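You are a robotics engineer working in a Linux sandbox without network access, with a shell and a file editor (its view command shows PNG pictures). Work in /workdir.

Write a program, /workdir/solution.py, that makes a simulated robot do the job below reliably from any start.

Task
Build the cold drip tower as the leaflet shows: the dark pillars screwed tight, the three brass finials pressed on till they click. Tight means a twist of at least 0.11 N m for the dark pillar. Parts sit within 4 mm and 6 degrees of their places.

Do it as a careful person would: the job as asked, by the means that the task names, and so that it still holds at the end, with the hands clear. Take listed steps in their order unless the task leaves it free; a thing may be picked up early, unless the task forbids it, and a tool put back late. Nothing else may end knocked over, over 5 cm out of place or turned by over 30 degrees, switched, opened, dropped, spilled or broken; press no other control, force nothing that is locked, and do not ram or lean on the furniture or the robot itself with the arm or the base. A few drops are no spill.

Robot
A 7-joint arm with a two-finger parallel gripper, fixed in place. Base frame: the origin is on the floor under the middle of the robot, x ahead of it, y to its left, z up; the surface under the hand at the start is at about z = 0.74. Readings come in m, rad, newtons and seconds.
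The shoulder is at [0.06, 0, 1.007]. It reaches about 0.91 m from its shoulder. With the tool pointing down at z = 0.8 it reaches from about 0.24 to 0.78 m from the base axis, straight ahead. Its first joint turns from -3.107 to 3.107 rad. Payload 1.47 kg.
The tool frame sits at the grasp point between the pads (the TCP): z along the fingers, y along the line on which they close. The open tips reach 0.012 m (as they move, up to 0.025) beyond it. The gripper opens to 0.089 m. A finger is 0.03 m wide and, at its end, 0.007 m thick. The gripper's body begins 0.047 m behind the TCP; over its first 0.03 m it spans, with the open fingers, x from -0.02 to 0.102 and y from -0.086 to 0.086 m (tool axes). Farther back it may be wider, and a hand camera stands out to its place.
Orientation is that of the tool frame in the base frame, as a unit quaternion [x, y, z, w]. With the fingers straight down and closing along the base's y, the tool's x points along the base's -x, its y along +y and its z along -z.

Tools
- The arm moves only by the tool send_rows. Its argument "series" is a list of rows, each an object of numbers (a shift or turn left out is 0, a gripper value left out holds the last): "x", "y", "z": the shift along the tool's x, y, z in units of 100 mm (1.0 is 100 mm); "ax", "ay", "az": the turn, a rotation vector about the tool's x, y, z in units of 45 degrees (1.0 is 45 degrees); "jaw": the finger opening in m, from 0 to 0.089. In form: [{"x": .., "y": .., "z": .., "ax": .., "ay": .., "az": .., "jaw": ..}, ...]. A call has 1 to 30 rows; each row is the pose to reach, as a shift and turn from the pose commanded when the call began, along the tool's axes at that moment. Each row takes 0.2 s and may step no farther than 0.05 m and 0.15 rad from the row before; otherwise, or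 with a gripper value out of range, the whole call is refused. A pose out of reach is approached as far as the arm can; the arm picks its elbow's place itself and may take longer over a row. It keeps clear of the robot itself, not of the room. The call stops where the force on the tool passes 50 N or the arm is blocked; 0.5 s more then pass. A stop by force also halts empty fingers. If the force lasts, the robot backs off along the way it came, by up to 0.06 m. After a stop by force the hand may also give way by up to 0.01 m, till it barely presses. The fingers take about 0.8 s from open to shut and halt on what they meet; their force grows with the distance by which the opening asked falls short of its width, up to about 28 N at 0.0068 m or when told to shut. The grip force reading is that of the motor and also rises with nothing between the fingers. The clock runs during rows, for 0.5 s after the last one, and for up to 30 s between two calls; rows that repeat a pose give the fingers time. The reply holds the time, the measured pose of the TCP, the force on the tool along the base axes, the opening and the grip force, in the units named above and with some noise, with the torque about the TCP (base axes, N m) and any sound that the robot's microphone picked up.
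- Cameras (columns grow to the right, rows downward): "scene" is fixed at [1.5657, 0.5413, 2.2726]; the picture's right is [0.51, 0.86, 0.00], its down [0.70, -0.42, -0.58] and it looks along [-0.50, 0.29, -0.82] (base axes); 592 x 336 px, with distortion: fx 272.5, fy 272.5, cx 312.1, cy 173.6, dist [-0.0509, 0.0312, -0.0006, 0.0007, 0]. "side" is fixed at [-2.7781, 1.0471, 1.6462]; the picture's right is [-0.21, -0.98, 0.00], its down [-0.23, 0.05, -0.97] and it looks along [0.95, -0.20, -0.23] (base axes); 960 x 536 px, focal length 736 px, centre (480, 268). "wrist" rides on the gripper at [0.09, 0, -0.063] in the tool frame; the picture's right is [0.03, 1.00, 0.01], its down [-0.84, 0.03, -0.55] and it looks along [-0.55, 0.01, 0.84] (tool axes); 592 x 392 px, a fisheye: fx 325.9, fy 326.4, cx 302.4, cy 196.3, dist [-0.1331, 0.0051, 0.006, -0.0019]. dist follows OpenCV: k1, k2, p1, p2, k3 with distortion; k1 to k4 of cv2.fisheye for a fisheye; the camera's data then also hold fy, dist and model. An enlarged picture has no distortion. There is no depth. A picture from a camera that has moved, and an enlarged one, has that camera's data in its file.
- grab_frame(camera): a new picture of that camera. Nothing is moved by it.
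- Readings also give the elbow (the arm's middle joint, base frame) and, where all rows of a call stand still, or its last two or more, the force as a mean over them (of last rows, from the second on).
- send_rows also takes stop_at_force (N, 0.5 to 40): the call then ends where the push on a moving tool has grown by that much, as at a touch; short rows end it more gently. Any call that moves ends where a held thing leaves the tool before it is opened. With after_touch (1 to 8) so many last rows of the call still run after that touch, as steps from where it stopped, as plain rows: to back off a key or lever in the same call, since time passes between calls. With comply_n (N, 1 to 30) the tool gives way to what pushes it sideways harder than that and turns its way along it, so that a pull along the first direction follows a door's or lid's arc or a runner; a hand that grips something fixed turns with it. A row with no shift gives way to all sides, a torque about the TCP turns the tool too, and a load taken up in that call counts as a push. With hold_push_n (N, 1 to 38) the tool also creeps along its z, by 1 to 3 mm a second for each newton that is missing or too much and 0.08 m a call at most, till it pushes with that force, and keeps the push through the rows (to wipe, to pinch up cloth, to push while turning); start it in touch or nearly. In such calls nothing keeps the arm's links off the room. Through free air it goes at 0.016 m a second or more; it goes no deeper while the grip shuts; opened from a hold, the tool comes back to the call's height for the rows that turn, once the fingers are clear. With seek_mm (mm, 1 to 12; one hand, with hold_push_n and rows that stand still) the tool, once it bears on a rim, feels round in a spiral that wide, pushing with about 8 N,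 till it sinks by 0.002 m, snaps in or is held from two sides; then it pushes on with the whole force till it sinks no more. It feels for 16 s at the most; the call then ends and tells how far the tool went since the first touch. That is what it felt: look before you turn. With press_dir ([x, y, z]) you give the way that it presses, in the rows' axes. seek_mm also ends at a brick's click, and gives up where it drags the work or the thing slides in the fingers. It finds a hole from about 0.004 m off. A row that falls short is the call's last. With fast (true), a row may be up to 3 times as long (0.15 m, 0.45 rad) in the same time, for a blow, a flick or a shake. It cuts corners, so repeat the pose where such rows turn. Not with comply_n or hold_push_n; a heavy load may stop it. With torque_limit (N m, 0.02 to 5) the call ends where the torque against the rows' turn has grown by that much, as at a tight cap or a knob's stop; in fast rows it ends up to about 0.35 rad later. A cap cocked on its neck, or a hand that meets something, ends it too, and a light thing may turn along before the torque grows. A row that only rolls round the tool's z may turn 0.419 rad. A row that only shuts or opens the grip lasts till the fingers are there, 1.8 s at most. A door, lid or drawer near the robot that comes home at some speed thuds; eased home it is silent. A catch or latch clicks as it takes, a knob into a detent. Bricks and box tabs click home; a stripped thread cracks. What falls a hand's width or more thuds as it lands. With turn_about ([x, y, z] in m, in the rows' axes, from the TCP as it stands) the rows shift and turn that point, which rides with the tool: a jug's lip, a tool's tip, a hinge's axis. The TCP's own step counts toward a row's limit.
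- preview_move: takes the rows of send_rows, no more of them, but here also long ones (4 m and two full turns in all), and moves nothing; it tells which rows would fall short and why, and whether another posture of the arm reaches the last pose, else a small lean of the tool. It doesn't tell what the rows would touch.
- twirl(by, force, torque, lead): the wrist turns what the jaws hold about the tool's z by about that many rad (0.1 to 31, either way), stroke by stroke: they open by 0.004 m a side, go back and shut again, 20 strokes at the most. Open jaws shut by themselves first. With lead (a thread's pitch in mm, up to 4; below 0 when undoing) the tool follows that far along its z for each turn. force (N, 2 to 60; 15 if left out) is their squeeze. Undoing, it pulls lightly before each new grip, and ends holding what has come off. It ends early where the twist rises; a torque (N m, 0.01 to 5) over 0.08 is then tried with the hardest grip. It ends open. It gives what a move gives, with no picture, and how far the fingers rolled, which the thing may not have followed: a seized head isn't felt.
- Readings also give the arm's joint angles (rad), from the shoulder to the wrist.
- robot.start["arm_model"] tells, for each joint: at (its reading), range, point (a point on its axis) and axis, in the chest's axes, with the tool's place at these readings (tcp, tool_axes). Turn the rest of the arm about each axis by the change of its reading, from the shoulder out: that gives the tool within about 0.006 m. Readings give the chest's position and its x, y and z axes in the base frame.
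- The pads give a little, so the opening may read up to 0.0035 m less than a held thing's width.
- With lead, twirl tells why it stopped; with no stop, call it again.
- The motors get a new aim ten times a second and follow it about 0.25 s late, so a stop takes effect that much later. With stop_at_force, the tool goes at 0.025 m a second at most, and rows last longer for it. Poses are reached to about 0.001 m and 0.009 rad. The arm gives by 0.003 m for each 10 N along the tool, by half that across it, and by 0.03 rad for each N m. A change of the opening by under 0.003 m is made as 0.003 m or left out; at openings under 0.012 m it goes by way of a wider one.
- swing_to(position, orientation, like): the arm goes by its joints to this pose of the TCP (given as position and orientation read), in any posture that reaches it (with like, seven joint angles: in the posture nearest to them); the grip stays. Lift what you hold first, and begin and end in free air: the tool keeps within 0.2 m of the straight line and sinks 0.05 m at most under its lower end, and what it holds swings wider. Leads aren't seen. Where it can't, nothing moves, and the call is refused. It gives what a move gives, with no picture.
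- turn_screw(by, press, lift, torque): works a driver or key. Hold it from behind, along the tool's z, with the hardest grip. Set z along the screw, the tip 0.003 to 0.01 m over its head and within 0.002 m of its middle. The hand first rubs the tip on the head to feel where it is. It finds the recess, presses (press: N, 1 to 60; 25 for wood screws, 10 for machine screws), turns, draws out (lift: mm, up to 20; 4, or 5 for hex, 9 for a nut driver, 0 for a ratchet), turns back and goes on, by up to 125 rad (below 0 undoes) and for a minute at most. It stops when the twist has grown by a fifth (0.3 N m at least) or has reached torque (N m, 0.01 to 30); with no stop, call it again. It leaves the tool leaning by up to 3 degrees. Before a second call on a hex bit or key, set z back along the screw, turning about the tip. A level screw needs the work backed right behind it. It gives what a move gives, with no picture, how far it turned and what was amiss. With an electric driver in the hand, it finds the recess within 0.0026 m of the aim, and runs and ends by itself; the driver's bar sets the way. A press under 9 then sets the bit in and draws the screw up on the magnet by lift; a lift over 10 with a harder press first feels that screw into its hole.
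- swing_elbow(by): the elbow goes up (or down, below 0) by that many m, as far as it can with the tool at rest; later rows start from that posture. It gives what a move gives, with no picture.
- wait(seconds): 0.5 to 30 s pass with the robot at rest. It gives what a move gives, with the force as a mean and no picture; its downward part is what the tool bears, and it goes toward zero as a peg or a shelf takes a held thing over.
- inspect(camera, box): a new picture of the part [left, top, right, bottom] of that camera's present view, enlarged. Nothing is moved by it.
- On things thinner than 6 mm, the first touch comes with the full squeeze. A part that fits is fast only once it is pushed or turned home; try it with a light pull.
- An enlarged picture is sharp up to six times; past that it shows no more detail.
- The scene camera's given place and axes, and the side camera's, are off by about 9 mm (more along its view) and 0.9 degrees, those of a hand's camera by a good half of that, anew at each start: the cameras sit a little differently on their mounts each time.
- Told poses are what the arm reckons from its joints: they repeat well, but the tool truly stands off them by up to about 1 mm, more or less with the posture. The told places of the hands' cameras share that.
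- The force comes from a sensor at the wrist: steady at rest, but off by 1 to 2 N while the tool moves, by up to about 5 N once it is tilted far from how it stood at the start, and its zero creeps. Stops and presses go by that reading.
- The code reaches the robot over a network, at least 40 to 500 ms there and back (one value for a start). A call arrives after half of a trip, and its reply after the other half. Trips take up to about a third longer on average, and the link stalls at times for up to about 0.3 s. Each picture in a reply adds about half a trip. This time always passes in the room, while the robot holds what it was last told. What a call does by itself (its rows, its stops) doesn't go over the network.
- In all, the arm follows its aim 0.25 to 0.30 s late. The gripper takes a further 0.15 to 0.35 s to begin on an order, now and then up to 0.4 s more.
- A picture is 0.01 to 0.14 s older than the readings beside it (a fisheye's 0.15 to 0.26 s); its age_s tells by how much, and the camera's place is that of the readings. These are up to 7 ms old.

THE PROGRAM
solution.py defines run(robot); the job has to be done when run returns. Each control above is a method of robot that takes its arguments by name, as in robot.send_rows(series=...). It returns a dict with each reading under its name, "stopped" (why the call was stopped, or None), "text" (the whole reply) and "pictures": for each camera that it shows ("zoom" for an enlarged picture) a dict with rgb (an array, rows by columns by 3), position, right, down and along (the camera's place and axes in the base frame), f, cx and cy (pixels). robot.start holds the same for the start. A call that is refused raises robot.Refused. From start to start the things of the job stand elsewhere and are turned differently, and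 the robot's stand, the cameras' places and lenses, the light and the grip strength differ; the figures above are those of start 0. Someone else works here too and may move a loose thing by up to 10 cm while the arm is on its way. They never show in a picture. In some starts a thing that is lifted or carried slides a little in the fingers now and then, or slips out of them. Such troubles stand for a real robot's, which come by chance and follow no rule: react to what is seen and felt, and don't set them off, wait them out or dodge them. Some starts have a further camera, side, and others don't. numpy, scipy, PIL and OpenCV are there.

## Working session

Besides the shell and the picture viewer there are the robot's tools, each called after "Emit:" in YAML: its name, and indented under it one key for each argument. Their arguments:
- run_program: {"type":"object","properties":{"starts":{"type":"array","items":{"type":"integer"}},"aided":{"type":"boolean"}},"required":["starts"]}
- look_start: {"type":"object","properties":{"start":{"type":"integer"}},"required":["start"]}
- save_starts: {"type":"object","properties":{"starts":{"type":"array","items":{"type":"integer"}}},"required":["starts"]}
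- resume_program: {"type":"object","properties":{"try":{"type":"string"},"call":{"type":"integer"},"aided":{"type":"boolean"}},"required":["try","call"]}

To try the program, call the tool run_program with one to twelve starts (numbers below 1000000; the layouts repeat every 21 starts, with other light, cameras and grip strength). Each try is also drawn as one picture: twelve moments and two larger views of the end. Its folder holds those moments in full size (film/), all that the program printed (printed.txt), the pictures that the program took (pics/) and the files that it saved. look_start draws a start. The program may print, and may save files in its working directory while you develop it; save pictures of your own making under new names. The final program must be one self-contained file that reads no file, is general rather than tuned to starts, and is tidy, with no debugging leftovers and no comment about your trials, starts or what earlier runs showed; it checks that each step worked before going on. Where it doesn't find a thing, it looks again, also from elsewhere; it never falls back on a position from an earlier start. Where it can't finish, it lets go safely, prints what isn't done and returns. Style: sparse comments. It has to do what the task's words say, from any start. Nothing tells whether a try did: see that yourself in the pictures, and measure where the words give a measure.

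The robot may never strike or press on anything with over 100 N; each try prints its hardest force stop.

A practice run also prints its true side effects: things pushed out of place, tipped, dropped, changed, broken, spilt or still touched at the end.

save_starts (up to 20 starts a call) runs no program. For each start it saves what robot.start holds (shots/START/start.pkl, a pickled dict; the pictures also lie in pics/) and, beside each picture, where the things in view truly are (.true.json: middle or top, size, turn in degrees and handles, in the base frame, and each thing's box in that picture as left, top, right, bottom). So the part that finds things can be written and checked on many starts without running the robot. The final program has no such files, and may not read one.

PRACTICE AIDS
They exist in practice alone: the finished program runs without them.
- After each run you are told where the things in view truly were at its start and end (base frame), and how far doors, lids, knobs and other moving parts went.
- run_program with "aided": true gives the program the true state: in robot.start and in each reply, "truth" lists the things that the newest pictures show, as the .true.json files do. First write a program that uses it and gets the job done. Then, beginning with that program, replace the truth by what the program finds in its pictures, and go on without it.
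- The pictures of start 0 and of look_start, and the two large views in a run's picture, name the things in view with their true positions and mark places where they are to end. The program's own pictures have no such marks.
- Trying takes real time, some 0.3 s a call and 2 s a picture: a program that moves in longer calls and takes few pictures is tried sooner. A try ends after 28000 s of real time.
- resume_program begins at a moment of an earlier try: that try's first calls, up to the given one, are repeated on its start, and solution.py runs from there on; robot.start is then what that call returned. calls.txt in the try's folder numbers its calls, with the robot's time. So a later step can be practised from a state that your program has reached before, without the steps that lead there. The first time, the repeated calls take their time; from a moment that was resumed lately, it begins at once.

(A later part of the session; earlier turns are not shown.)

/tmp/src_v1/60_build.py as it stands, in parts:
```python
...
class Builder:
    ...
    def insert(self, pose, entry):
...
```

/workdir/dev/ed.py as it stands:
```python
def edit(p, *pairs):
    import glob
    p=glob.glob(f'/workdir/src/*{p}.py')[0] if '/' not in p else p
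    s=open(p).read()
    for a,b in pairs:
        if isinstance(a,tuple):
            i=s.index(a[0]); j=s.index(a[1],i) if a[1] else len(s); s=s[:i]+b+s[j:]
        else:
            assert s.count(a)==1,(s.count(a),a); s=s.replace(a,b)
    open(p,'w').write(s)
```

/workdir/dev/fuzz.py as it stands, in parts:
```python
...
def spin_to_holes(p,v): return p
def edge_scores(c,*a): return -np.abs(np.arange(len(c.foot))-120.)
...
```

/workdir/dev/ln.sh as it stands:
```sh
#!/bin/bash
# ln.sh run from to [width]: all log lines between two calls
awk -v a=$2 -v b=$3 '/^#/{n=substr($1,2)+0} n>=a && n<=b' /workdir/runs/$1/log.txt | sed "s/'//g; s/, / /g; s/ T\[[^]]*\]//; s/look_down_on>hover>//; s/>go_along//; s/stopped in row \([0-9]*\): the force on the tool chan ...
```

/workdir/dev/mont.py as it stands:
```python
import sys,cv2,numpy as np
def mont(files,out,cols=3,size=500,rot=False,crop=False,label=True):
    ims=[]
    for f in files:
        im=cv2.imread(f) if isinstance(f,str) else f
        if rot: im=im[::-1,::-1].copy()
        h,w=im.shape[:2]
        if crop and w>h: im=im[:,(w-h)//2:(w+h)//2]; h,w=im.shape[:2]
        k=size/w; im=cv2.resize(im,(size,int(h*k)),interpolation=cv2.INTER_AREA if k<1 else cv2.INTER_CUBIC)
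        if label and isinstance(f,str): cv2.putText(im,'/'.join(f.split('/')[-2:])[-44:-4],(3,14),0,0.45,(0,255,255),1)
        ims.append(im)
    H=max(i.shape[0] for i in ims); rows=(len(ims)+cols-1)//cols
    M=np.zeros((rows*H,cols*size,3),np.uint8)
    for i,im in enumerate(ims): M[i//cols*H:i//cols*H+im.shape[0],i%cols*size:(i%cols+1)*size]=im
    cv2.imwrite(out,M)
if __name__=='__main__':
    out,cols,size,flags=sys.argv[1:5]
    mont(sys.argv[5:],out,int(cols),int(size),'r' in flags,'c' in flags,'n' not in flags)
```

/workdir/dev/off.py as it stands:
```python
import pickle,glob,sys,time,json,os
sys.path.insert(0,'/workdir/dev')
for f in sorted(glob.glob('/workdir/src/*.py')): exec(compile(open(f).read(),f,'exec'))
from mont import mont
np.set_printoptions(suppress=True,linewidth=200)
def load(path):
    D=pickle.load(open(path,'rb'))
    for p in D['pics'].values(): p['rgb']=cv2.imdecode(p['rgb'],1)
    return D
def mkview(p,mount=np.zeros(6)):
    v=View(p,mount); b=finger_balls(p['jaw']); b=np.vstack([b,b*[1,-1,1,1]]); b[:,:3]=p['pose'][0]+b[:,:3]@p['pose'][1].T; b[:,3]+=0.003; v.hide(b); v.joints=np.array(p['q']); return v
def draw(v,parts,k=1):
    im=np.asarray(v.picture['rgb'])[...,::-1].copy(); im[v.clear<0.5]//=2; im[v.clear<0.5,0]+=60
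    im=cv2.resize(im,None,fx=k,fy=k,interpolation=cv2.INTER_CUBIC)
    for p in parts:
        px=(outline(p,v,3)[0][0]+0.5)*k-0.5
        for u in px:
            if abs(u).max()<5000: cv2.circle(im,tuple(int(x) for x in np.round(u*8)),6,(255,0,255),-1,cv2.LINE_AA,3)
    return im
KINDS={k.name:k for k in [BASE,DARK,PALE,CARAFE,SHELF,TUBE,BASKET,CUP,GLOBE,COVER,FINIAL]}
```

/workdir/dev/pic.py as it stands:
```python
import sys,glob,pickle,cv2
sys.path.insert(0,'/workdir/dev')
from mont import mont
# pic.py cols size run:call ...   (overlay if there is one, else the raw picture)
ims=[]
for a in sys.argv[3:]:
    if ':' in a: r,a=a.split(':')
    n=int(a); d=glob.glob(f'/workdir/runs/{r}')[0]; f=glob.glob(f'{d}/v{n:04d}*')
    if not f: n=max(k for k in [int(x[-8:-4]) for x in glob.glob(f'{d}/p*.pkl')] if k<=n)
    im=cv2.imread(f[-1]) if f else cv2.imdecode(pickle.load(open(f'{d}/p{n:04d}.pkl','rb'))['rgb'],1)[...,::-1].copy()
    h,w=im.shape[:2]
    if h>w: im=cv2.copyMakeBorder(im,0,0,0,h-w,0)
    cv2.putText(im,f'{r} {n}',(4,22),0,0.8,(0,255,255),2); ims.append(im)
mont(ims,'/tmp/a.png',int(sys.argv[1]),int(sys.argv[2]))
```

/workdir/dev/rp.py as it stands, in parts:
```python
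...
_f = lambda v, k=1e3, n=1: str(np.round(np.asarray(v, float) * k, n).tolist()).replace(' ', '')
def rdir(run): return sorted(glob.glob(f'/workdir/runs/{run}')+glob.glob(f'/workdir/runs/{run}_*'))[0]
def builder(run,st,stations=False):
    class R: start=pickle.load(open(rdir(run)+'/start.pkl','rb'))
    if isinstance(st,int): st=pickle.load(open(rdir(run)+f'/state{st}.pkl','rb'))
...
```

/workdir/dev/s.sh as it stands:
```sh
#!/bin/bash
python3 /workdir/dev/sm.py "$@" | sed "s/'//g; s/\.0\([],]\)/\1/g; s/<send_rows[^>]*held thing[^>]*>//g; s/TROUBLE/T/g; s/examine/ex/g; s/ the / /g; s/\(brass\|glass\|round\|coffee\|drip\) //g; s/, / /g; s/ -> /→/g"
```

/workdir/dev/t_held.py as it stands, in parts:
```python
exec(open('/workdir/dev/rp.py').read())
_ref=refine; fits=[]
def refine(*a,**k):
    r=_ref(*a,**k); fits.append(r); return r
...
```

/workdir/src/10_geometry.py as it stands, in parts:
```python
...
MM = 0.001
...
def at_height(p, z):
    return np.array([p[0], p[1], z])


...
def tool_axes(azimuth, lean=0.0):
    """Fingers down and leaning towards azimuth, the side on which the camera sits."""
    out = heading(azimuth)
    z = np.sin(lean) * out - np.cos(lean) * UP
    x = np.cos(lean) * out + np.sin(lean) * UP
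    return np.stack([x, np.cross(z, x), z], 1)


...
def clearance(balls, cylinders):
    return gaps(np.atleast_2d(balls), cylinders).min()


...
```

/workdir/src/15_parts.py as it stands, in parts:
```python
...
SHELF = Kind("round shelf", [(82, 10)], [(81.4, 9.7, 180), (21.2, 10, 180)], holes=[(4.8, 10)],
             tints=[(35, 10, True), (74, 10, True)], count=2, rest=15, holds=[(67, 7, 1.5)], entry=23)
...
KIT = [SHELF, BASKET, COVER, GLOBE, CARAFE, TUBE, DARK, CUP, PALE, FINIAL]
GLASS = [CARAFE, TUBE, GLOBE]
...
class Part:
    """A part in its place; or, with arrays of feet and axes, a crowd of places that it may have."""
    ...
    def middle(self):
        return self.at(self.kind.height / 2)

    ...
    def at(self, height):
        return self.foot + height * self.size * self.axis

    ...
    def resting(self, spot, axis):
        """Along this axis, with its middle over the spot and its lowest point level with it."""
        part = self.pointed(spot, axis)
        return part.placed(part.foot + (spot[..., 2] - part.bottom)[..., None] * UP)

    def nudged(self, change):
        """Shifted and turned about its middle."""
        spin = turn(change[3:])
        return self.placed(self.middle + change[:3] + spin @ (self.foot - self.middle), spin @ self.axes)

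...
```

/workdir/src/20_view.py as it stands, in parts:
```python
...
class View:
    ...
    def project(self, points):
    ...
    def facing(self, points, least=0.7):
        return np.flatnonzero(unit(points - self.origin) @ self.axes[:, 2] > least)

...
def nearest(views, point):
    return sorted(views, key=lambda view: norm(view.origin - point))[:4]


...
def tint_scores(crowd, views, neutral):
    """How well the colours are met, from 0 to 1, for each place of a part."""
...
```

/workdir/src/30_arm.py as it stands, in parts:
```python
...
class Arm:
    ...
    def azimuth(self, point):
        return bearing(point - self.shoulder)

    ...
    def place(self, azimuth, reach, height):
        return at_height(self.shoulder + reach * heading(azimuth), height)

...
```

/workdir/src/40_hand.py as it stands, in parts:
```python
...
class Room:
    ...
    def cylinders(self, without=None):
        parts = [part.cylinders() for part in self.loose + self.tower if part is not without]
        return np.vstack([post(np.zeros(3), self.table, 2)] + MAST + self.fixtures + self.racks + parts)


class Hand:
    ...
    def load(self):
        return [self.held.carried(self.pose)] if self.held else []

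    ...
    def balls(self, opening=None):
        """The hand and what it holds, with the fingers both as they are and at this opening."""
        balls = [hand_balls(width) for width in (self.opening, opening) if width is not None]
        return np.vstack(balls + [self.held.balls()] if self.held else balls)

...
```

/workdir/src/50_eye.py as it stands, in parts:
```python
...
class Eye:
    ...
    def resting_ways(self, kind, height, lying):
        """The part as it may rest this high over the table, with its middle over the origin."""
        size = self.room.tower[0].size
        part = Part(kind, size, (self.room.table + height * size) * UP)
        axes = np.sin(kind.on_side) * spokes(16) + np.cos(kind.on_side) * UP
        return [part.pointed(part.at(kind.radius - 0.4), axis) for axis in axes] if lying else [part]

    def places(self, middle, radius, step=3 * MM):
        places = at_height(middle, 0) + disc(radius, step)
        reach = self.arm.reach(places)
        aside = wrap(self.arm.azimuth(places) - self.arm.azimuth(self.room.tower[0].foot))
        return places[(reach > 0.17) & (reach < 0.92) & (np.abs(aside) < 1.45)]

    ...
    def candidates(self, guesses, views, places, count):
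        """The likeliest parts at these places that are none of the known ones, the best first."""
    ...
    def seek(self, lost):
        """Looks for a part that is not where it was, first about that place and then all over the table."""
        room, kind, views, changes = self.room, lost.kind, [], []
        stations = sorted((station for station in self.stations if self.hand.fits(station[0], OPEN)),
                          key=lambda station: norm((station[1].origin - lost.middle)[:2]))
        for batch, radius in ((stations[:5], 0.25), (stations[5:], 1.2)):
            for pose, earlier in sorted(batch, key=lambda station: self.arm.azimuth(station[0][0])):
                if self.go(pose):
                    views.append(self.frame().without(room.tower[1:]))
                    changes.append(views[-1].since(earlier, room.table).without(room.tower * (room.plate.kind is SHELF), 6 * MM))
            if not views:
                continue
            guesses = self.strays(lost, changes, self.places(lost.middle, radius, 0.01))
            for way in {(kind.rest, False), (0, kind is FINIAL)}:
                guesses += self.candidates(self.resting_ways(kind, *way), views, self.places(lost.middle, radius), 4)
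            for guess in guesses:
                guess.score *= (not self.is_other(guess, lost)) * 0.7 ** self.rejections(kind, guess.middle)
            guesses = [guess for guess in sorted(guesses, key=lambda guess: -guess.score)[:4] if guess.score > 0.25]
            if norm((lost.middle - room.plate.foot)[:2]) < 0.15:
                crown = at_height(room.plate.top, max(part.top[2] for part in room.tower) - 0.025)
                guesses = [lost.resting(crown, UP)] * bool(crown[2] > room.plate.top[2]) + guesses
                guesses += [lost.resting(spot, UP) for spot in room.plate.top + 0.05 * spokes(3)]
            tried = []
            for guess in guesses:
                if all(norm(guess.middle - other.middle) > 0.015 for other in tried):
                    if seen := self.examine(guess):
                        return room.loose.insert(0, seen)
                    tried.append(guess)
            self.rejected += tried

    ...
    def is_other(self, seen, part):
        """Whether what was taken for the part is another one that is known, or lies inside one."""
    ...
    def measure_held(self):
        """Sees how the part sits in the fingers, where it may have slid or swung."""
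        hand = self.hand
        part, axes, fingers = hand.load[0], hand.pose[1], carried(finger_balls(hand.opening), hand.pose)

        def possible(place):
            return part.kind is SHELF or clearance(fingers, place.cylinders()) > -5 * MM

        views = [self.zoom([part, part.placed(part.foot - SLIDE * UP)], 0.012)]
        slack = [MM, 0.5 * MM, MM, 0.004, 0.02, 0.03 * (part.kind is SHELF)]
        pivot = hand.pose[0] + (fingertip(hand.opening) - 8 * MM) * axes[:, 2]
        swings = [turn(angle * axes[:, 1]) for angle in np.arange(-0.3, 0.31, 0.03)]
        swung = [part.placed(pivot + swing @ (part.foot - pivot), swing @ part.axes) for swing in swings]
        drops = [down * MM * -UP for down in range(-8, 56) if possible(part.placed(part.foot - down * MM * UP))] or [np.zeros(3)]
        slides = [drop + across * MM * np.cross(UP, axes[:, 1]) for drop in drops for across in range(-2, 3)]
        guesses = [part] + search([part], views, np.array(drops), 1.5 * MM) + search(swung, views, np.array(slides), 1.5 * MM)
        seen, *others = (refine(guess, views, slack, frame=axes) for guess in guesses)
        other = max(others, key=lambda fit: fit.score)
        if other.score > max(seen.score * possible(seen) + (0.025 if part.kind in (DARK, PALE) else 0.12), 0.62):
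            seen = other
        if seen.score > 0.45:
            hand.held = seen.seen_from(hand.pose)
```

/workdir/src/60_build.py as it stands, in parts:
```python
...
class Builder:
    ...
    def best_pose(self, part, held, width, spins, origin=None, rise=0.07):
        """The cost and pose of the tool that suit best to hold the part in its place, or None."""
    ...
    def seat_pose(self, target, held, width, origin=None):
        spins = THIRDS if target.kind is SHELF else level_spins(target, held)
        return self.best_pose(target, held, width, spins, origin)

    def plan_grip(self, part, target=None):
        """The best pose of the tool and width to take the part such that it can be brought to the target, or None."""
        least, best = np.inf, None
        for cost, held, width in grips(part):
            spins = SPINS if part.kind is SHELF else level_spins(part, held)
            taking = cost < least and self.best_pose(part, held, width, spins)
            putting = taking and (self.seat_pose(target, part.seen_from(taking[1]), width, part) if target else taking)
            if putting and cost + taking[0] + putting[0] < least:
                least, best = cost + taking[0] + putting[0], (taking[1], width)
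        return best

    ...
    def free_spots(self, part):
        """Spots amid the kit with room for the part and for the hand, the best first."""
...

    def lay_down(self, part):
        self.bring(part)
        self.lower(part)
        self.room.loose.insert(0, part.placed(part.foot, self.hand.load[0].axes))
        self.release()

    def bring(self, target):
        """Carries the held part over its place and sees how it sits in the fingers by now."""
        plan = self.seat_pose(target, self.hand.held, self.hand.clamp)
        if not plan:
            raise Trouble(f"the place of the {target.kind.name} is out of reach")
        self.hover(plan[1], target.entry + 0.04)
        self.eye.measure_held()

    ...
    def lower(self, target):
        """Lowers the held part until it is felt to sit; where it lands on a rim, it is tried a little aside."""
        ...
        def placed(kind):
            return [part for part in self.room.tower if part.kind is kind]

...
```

```bash
cd /workdir && dev/s.sh 043 | cut -c1-1100; grep -v "^#" runs/043_start90/log.txt | sed -n '/STEP 13/,$p' | cut -c1-160 | head -40
```

```text
043_start74 s1.0671 cNone cNone stock s1.0671 |1dar 3.8 tw18.3 tw0.0! |2dar 3.3 tw17.6! |3dar 3.7 tw17.9! |4car -0.0 |5she -0.3 |6tub -0.1 |7bas -0.6 |8pal -0.3 |9pal -0.4 |10pal -0.7 |11she  <T 388 shelf slipped from fingers> <SLIP 388 shelf h 397 d 1 w 0> <ex 427 shelf (0 [566,-138,1033] 0)→(0.89 [564,-139,1059] 0)> m430pal:F0.17/0.0 m432pal:F0.14/0.0 m434pal:F0.39/0.0 <ex 446 shelf (0.89 [564,-139,1059] 0)→(0.89 [565,-139,1059] 0)> -0.1 |12fin 1.7 snap@20 |13fin 0.5 snap@20 |14fin <grasp 537 finial lean 0.30 pitch 1.80 w 20> 0.4 snap@28 |15cup 0.1 |16glo -0.4 |17cov -0.3 <END 653> 

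043_start76 s1.0819 cNone cNone stock s1.082 |1dar 2.9 tw17.6! |2dar 2.5 tw17.4! |3dar 3.7 tw17.8! |4car -0.5 |5she -0.9 |6tub -1.0 |7bas -0.8 |8pal -0.0 |9pal -0.7 |10pal -0.8 |11she h398:0.86/3.8 -1.5 |12fin 1.6 snap@28 |13fin  <T 457 finial slipped from fingers> <SLIP 457 finial h 40 d 191 w 0> <ex 502 finial (0.85 [455,70,758] 99)→(0 [455,69,756] 85)>  <T 517 finial slipped from fingers> <SLIP 517 finial h 101 d 164 w 0> <ex 566 finial (0.81 [436,1,756] 40)→(0 [436,2,756] 85)> <T 566 there is no clear way for hand> <T 577 there is no clear way for hand> <ex 594 finial (0 [436,2,756] 85)→(0 [436,2,757] 85)> 0.6 snap@20 |14fin 1.8 snap@28 |15cup -0.3 |16glo -0.5 |17cov <grasp 720 cover lean 0.30 pitch 0.30 w 21> h730:0.83/7.4 1.8 <END 743> 

043_start78 s1.0746 cNone cNone stock s1.0749 |1dar h121:0.99/3.0 3.4 tw17.5! |2dar 5.0 tw17.8! |3dar 4.1 tw17.9! |4car <ex 245 carafe (0 [424,21,939] 0)→None [(0.26 [454,76,936] 8)]> <ex 259 carafe (0.7 [267,-38,793] 0)→(0.84 [266,-39,793] 0)> 0.5 |5she -0.0 |6tub 0.1 |7bas 0.5 |8pal 0.5 |9pal 0.7 |10pal 0.9 |11she 0.4 |12fin 1.3 snap@28 |13fin 1.9 snap@20 |14fin 2.5 snap@28 |15cup h610:0.87/5.6 1.0 |16glo 0.4 |17cov 1.3 <END 685> 

043_start81 s0.928 cNone cNone stock s0.9292 |1dar 4.2 tw18.3 tw2.3! |2dar 2.8 tw18.5 tw2.3! |3dar <grasp 161 dark lean 0.30 pitch 0.30 w 20> 3.7 tw18.7 tw2.7! |4car 0.2 |5she -0.0 |6tub -0.1 |7bas 0.9 |8pal 0.1 |9pal 0.3 |10pal <grasp 356 pale lean 0.30 pitch 0.30 w 20> 0.2 |11she 0.2 |12fin 2.3 snap@20 |13fin 2.0 snap@20 |14fin 1.5 snap@28 |15cup <grasp 530 cup lean 0.60 pitch 0.60 w 46> 0.7 |16glo 0.2 |17cov 0.4 <END 612> 

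043_start87 s1.0811 cNone cNone stock s1.0814 |1dar 4.6 tw18.7 tw0.5! |2dar 3.7 tw18.5 tw0.7! |3dar 4.6 tw18.5 tw0.7! |4car 0.5 |5she 0.9 |6tub 0.5 |7bas 0.4 |8pal <grasp 296 pale lean 0.30 pitch 0.30 w 23> 0.4 |9pal 0.1 |10pal -0.1 |11she h388:0.8/6.2 -1.3 |12fin <grasp 402 finial lean 0.30 pitch 1.80 w 21> 1.5 snap@20 |13fin 2.8 snap@20 |14fin 1.9 snap@20 |15cup <grasp 519 cup lean 0.30 pitch 0.30 w 54> 0.9 |16glo <grasp 546 globe lean 0.30 pitch 0.30 w 59> 0.4 |17cov <grasp 576 cover lean 0.45 pitch 0.45 w 21> 0.2 <END 603> 

043_start88 s1.0422 cNone stock s1.0417 |1dar 4.6 tw18.5 tw0.5! |2dar 3.7 tw18.5 tw0.5! |3dar 3.9 tw18.9 tw0.2! |4car 0.0 |5she 0.0 |6tub  <T 250 tube slipped from fingers> <SLIP 250 tube h 40 d 211 w 11> <ex 291 tube (0.57 [295,-419,781] 0)→(0.76 [296,-418,781] 0)> -0.2 |7bas 0.0 |8pal 0.7 |9pal 0.7 |10pal 0.3 |11she 0.1 |12fin 1.3 snap@28 |13fin 1.4 snap@20 |14fin 1.4 snap@20 |15cup <grasp 576 cup lean 0.30 pitch 0.30 w 52> 0.8 |16glo 0.3 |17cov 0.6 <END 655> 

043_start89 s0.9636 cNone cNone stock s0.9633 |1dar 3.4 tw16.0! |2dar 2.9 tw15.6! |3dar 3.7 tw15.9! |4car 0.7 |5she 0.7 |6tub <T 245 fingers did not close on tube> <ex 270 tube (0.89 [490,8,778] 0)→(0.74 [550,-5,833] 179)> <T 276 fingers did not close on tube> <ex 301 tube (0.74 [550,-5,833] 179)→(0.75 [550,-5,833] 179)> <T 307 fingers did not close on tube> <ex 332 tube (0.75 [550,-5,833] 179)→(0.76 [550,-5,833] 179)> <T 338 fingers did not close on tube> <ex 363 tube (0.76 [550,-5,833] 179)→(0.76 [550,-5,833] 179)> <grasp 363 tube lean 0.45 pitch 2.69 w 54> 0.1 <T 380 tube had to be laid anew> <ex 405 tube (0 [276,314,764] 90)→(0.6 [276,314,764] 90)> <grasp 405 tube lean 0.00 pitch 1.57 w 54> <T 411 fingers did not close on tube> <ex 436 tube (0.6 [276,314,764] 90)→(0.74 [332,314,764]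 89)> <grasp 436 tube lean 0.00 pitch 1.57 w 54> m448she:F0.15/0.0 -0.9 |7bas -0.0 |8pal -0.4 |9pal -0.2 |10pal -0.0 |11she 0.2 |12fin 0.5 snap@28 |13fin -0.3 snap@20 |14fin <grasp 675 finial lean 0.30 pitch 1.80 w 18>  <T 682 finial slipped from fingers> <SLIP 682 finial h 39 d 336 w 0> <ex 723 finial

043_start90 s0.9258 cNone cNone stock s0.9258 |1dar h116:0.94/14.7 2.7 tw15.0! |2dar 3.0 tw15.4! |3dar 2.5 tw15.4! |4car 0.7 |5she 0.4 |6tub 0.5 |7bas 0.3 |8pal 0.6 |9pal 0.4 |10pal h369:1.0/12.1 1.0 |11she 0.7 |12fin m432she:F0.72/0.0 <T 432 tower is not where it was> m447she:F0.0/0.0 1.7 snap@28 |13fin m484she:F0.63/0.0 <T 484 tower is not where it was> m499she:F0.8/0.0 11.5 h503:0.83/42.1 -6.6 -8.6 -9.6 -13.3 h512:0.66/15.7 <T 513 finial does not go into its place> h516:0.8/13.4 <T 524 place of finial is out of reach> h527:0.65/13.1 <T 527 place of finial is out of reach> h530:0.96/26.8 <T 537 place of finial is out of reach> <T 547 place of finial is out of reach> <T 550 place of finial is out of reach> <T 560 place of finial is out of reach> <T 570 place of finial is out of reach> <T 573 place of finial is out of reach> <T 583 place of finial is out of reach> <T 593 place of finial is out of reach> <T 596 place of finial is out of reach> <T 606 place of finial is out of reach> <T 607 place of finial is out of reach> <END 615> 

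STEP 13 brass finial after call 465 cpu 100
  confirm 471 finial (1.0, '[-83.3,697.1,753.9]', 'moved', '[0.1,-1.6,-0.0]', 'axis', '[-0.432,-0.899,0.071]')
  held 482 finial 0.96 foot moved [-0.3,-0.0,0.1] turned [-0.0,0.004,-0.0]
  measure 484 shelf False 0.63 [359.0,440.5,1001.2] moved [0.0,0.0,0.0] axis [0.0,0.0] spin 82.1
  TROUBLE 484 the tower is not where it was
  held 487 finial 0.93 foot moved [-0.3,-0.1,0.3] turned [0.0,0.004,-0.0]
  measure 494 shelf True 0.93 [359.6,440.5,1001.2] moved [-0.2,-0.5,0.0] axis [0.0,0.0] spin 80.7
  held 497 finial 0.93 foot moved [-0.2,0.0,0.2] turned [-0.0,0.003,-0.0]
  measure 499 shelf False 0.8 [359.6,440.5,1001.2] moved [0.0,0.0,0.0] axis [0.0,0.0] spin 80.7
  lowered 501 True [-0.2,-0.4,11.5] F [0.3,0.1,0.3]
  held 503 finial 0.83 foot moved [42.1,0.0,-6.0] turned [-0.0,0.3,-0.0]
  lowered 507 False [1.3,-1.0,-6.6] F [0.0,0.0,0.6]
  lowered 508 False [1.4,-1.0,-8.6] F [-0.2,0.1,0.7]
  lowered 509 False [1.3,-0.9,-9.6] F [-0.3,-0.1,0.7]
  lowered 510 False [1.2,-0.8,-13.3] F [-0.3,-0.4,0.7]
  held 512 finial 0.66 foot moved [15.7,0.1,-12.2] turned [0.0,0.091,0.0]
  TROUBLE 513 the brass finial does not go into its place
  held 516 finial 0.8 foot moved [-11.4,0.1,-13.4] turned [0.0,0.178,0.0]
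  measure 524 shelf True 0.9 [359.6,440.8,1001.2] moved [-0.1,-0.5,0.0] axis [-0.0,0.0] spin 81.8
  TROUBLE 524 the place of the brass finial is out of reach
  held 527 finial 0.65 foot moved [-13.1,-0.0,-9.4] turned [-0.0,0.239,-0.0]
  TROUBLE 527 the place of the brass finial is out of reach
  held 530 finial 0.96 foot moved [-26.8,-0.3,23.3] turned [-0.0,0.302,-0.0]
  measure 537 shelf True 0.91 [359.5,440.6,1001.2] moved [-0.2,-0.6,0.0] axis [-0.0,0.0] spin 82.0
  TROUBLE 537 the place of the brass finial is out of reach
  held 540 finial 0.96 foot moved [0.1,-0.1,-0.1] turned [-0.0,0.002,0.0]
  measure 547 shelf True 0.92 [359.5,440.6,1001.2] moved [-0.2,-0.6,0.0] axis [-0.0,-0.0] spin 82.1
  TROUBLE 547 the place of the brass finial is out of reach
  held 550 finial 0.96 foot moved [0.0,-0.1,-0.1] turned [-0.0,0.001,0.0]
  TROUBLE 550 the place of the brass finial is out of reach
  held 553 finial 1.0 foot moved [0.1,0.0,0.0] turned [-0.0,0.0,-0.0]
  measure 560 shelf True 0.92 [359.5,440.6,1001.2] moved [-0.2,-0.6,0.0] axis [-0.0,-0.0] spin 82.0
  TROUBLE 560 the place of the brass finial is out of reach
  held 563 finial 0.96 foot moved [-0.0,-0.0,-0.1] turned [-0.0,0.0,0.0]
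  measure 570 shelf True 0.93 [359.5,440.6,1001.2] moved [-0.1,-0.6,0.0] axis [-0.0,-0.0] spin 82.1
  TROUBLE 570 the place of the brass finial is out of reach
  held 573 finial 0.96 foot moved [0.1,0.0,0.0] turned [-0.0,-0.0,-0.0]
  TROUBLE 573 the place of the brass finial is out of reach
  held 576 finial 0.96 foot moved [0.0,0.0,-0.0] turned [-0.0,0.0,-0.0]
  measure 583 shelf True 0.9 [359.5,440.6,1001.2] moved [-0.2,-0.7,0.0] axis [-0.0,-0.0] spin 82.1
```

```bash
cd /workdir && python3 dev/pic.py 4 380 043_start90:497 499 503 512 530 043_start89:243 261 264 267 270 405 436; dev/ln.sh 043_start90 495 504 190; dev/s.sh 043 | grep start89 | cut -c1050-1700
```

```text
#495 1066s put>bring>hover>travel 28  p[285.3,424.5,1082.1] F[0.1,-0.3,0.3] w17.2 q[1.4,0.2,0.2,2.0,-1.3,1.9,-0.9] 
#496 1066s put>bring>measure_held>zoom>rest 1  p[285.3,424.5,1082.3] F[0.1,-0.2,0.4] w17.2 q[1.4,0.2,0.2,2.0,-1.3,1.9,-0.9] 
  held 497 finial 0.93 foot moved [-0.2,0.0,0.2] turned [-0.0,0.003,-0.0]
#498 1068s put>track>measure>zoom>rest 1  p[285.3,424.5,1082.3] F[0.1,-0.2,0.4] w17.2 q[1.4,0.2,0.2,2.0,-1.3,1.9,-0.9] 
  measure 499 shelf False 0.8 [359.6,440.5,1001.2] moved [0.0,0.0,0.0] axis [0.0,0.0] spin 80.7
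#500 1071s put>lower>settle 9 {5} p[284.6,424.3,1045.8] F[0.2,-0.1,0.3] w17.2 q[1.4,0.3,0.2,2.0,-1.3,1.8,-0.8] 
#501 1073s put>lower>feel 11 {4} p[284.7,424.1,1044.0] F[0.3,0.1,0.3] w17.2 q[1.4,0.3,0.2,2.0,-1.3,1.9,-0.8] touch4
  lowered 501 True [-0.2,-0.4,11.5] F [0.3,0.1,0.3]
#502 1074s put>lower>measure_held>zoom>rest 1  p[284.6,424.2,1044.2] F[0.1,-0.0,0.2] w17.2 q[1.4,0.3,0.2,2.0,-1.3,1.9,-0.8] 
  held 503 finial 0.83 foot moved [42.1,0.0,-6.0] turned [-0.0,0.3,-0.0]
#504 1076s put>lower 3  p[284.8,424.5,1055.8] F[0.3,-0.4,0.1] w17.2 q[1.4,0.3,0.2,2.0,-1.3,1.9,-0.8] 
rs> <SLIP 682 finial h 39 d 336 w 0> <ex 723 finial (0.74 [193,678,745] 85)→(0 [193,678,746] 85)> <ex 735 finial (0 [193,678,746] 85)→(0 [193,678,745] 85)> <T 740 finial cannot be gripped where it is> <T 762 a finger met something on way to finial> <ex 785 finial (1 [160,652,745] 85)→(0 [160,652,745] 85)> <T 789 a finger met something on way to finial> <ex 812 finial (0 [160,652,745] 85)→(0 [160,652,745] 85)> <T 816 a finger met something on way to finial> <ex 839 finial (0 [160,652,745] 85)→(0 [160,652,746] 85)> 1.0 snap@20 |15cup 0.4 |16glo 0.3 |17cov -0.8 <END 949> 
```

View /tmp/a.png

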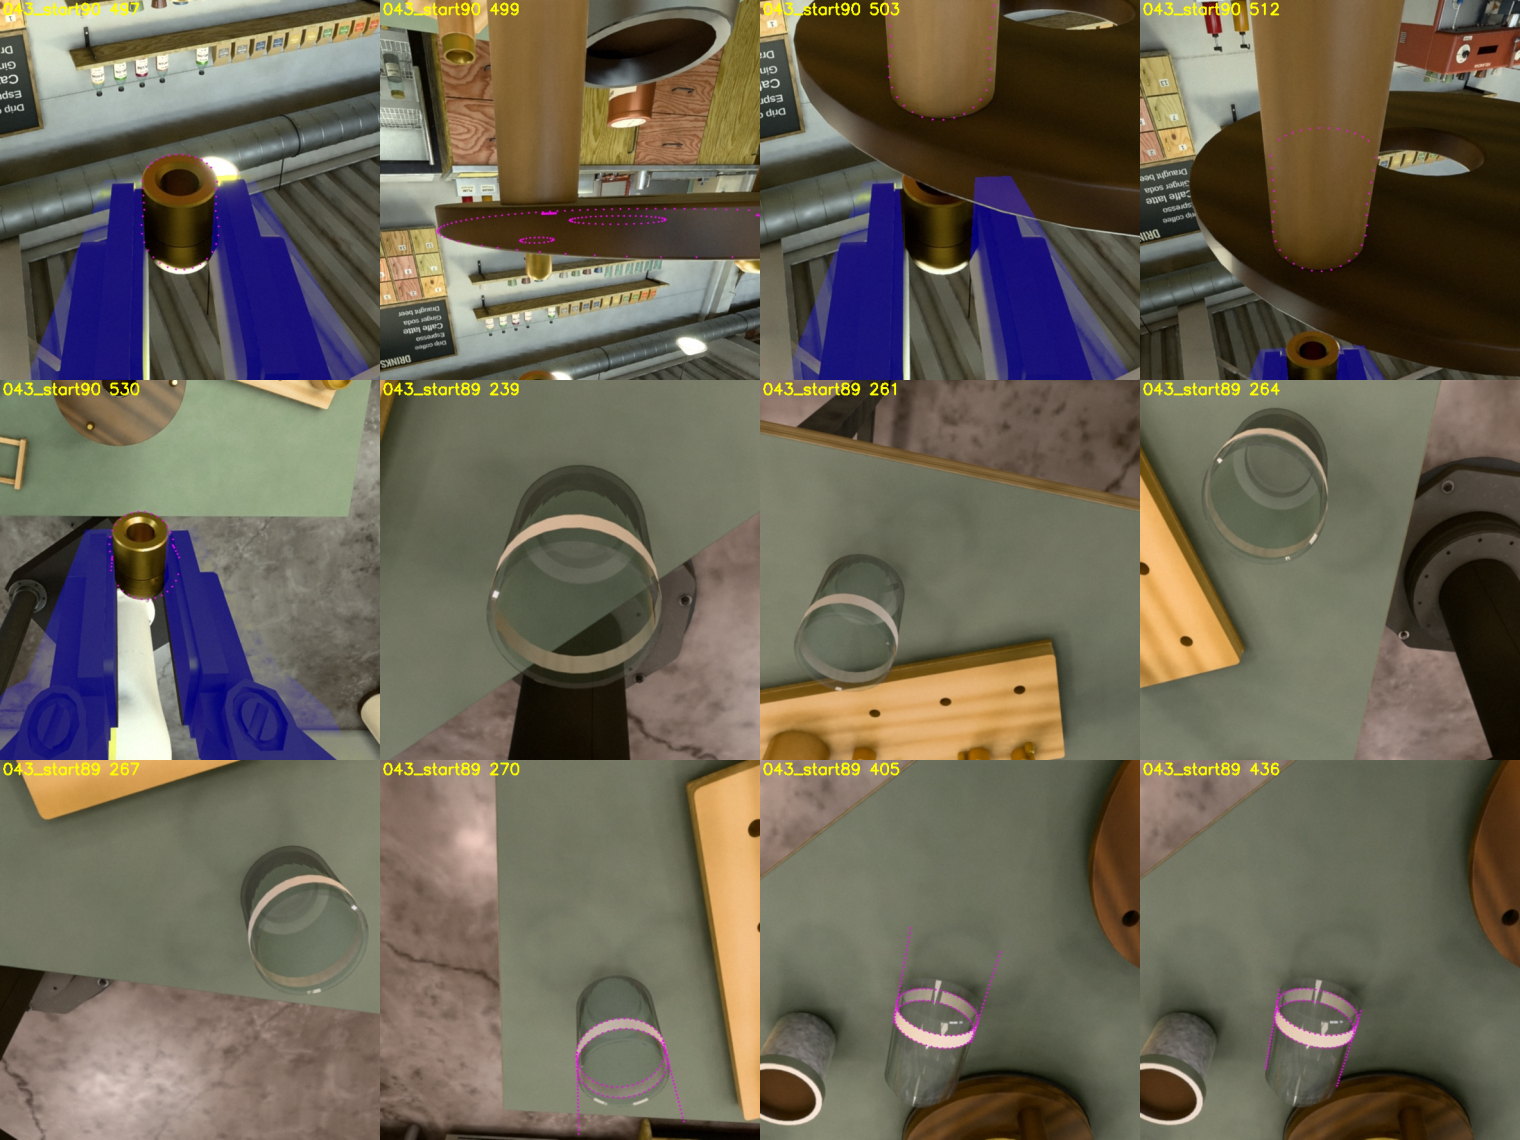

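```bash
cd /workdir && python3 - <<'E'
exec(open('dev/ed.py').read())
edit('eye',
 ("""            return part.kind is SHELF or clearance(fingers, place.cylinders()) > -5 * MM
""","""            gap = clearance(fingers, place.cylinders())
            return gap < 4 * MM and (gap > -5 * MM or part.kind is SHELF)
"""),
 ("""        other = max(others, key=lambda fit: fit.score)
        if other.score > max(""","""        other = max(others, key=lambda fit: fit.score * possible(fit))
        if other.score * possible(other) > max("""),
 ("""            for guess in guesses:
                seen = refine(spin_to_holes(guess, sights) if part.kind is SHELF else guess, sights, [3 * MM] * 3 + [0.1] * 3)
                if seen.bottom > room.table - 0.2 * seen.radius - 3 * MM and not self.is_other(seen, part):
""","""            for guess in guesses + [guess.flipped(part.kind.tints[0][1]) for guess in guesses if part.kind in GLASS]:
                seen = refine(spin_to_holes(guess, sights) if part.kind is SHELF else guess, sights, [3 * MM] * 3 + [0.1] * 3)
                borne = clearance(seen.balls(), room.cylinders(without=part)) < 0.025
                if borne and seen.bottom > room.table - 0.2 * seen.radius - 3 * MM and not self.is_other(seen, part):
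"""))
edit('parts',
 ("""    def nudged(self, change):""","""    def flipped(self, height):
        \"\"\"The other way up, with its point at this height staying in place.\"\"\"
        return self.placed(self.at(2 * height), self.axes * [1, -1, -1], self.score)

    def nudged(self, change):"""))
edit('build',
 ("""            taking = cost < least and self.best_pose(part, held, width, spins)
""","""            blind = target and self.eye.lens.origin @ held.axis < 0 and len(self.failed) < 4
            taking = cost < least and not blind and self.best_pose(part, held, width, spins)
"""),
 ("""    def lay_down(self, part):
        self.bring(part)
        self.lower(part)
        self.room.loose.insert(0, part.placed(part.foot, self.hand.load[0].axes))
""","""    def lay_down(self, part):
        \"\"\"Lays the held part down in this place, or else on a free spot just as it hangs in the fingers.\"\"\"
        hand = self.hand
        hanging = [part.resting(spot, tool_axes(hand.arm.azimuth(spot)) @ hand.held.axis) for spot in self.free_spots(part)]
        part = next((place for place in [part] + hanging if self.seat_pose(place, hand.held, hand.clamp)), part)
        self.bring(part)
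        self.lower(part)
        self.room.loose.insert(0, part.placed(part.foot, hand.load[0].axes))
"""))
E
cat dev/t_held.py; cat > dev/t_stock.py <<'E'
exec(open('/workdir/dev/rp.py').read())
for run in sys.argv[2:]:
    b=builder(run,1,True); eye,room=b.eye,b.room; views=[v for _,v in eye.stations]
    T=pickle.load(open(rdir(run)+'/start.pkl','rb'))['truth']
    kind=[k for k in KIT if sys.argv[1] in k.name][0]; t=[t for t in T if t['name']==kind.name][0]
    room.loose=[p for p in room.loose if KIT.index(p.kind)<KIT.index(kind)]
    p=Part(kind,room.tower[0].size,at_height(t['centre'],room.table))
    print(run,'tint',tint_scores(p[None],views,eye.neutral),'edge',edge_scores(p[None],views,2*MM),[len(v.facing(p.middle[None])) for v in views],'neutral',eye.neutral)
    print([(round(float(c.score),2),_f(c.middle,1e3,0)) for c in eye.candidates(eye.resting_ways(kind,0,False),views,eye.places(room.tower[0].foot,0.72),5)], [(q.kind.name,_f(q.middle,1e3,0)) for q in room.loose])
    ims=[]
    for v in nearest(views,p.middle):
        u=v.project(p.middle).astype(int); ims.append(np.ascontiguousarray(v.picture['rgb'][max(u[1]-50,0):u[1]+50,max(u[0]-50,0):u[0]+50,::-1]))
    mont(ims,'/tmp/a.png',4,300)
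E
python3 dev/t_stock.py carafe 032_start57 043_start78
```

```text
exec(open('/workdir/dev/rp.py').read())
_ref=refine; fits=[]
def refine(*a,**k):
    r=_ref(*a,**k); fits.append(r); return r
for r in sys.argv[1:]:
  for d in sorted(glob.glob(f'/workdir/runs/{r}*')):
    run=d.split('/')[-1]; L=[l for l in open(d+'/log.txt') if l[0]!='#']; first=True; X=[]
    for i,l in enumerate(L):
        w=l.split()
        if w and w[0] in('STEP','TROUBLE'): first=True
        if l.startswith('  held') and first:
            first=False; b=replay(run,int(w[1])); h0=b.hand.held; fits.clear(); b.eye.measure_held(); new=(b.hand.held.foot-h0.foot)*1e3; old=np.array(eval(w[6]))
            low=next((x.split()[3] for x in L[i:i+4] if x.startswith('  lowered')),None)
            if w[2] in('dark','pale'): X.append(round(new[0],1))
            if abs(new-old).max()>1.2: print(run,w[1],w[2],'old',w[3],w[6],'new',_f(new,1),'low',low,*[f'{f.score:.2f}'+_f(f.seen_from(b.hand.pose).foot[::2]-h0.foot[::2]) for f in fits],flush=True)
    print(run,_f(X[:9],1))
032_start57 tint [0.4] edge [0.03953314] [0, 0, 0, 0, 0, 1, 1, 1, 1, 0, 0, 0, 0, 0, 0, 0] neutral 0.2646923
[(0.28, '[879.0,-252.0,795.0]'), (0.18, '[149.0,-318.0,795.0]'), (0.15, '[692.0,235.0,795.0]'), (0.14, '[216.0,-234.0,795.0]'), (0.1, '[942.0,218.0,795.0]')] [('round shelf', '[328.0,217.0,765.0]'), ('round shelf', '[513.0,273.0,765.0]'), ('coffee basket', '[357.0,-330.0,783.0]'), ('globe cover', '[411.0,432.0,763.0]'), ('glass globe', '[268.0,398.0,801.0]')]
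043_start78 tint [0.4] edge [0.37502686] [0, 0, 1, 1, 1, 1, 0, 0, 0, 0, 0, 0, 0, 0, 0, 0] neutral 0.19051838
[(0.3, '[883.0,-241.0,793.0]'), (0.19, '[209.0,-207.0,793.0]'), (0.16, '[693.0,234.0,793.0]'), (0.14, '[151.0,-317.0,793.0]'), (0.11, '[126.0,-247.0,793.0]')] [('round shelf', '[512.0,274.0,763.0]'), ('round shelf', '[328.0,219.0,763.0]'), ('coffee basket', '[358.0,-331.0,782.0]'), ('globe cover', '[410.0,433.0,762.0]'), ('glass globe', '[268.0,399.0,799.0]')]Traceback (most recent call last):
  File "/workdir/dev/t_stock.py", line 13, in <module>
    mont(ims,'/tmp/a.png',4,300)
    ~~~~^^^^^^^^^^^^^^^^^^^^^^^^
  File "/workdir/dev/mont.py", line 9, in mont
    k=size/w; im=cv2.resize(im,(size,int(h*k)),interpolation=cv2.INTER_AREA if k<1 else cv2.INTER_CUBIC)
                 ~~~~~~~~~~^^^^^^^^^^^^^^^^^^^^^^^^^^^^^^^^^^^^^^^^^^^^^^^^^^^^^^^^^^^^^^^^^^^^^^^^^^^^^
cv2.error: OpenCV(4.12.0) /io/opencv/modules/imgproc/src/resize.cpp:4208: error: (-215:Assertion failed) !ssize.empty() in function 'resize'
```

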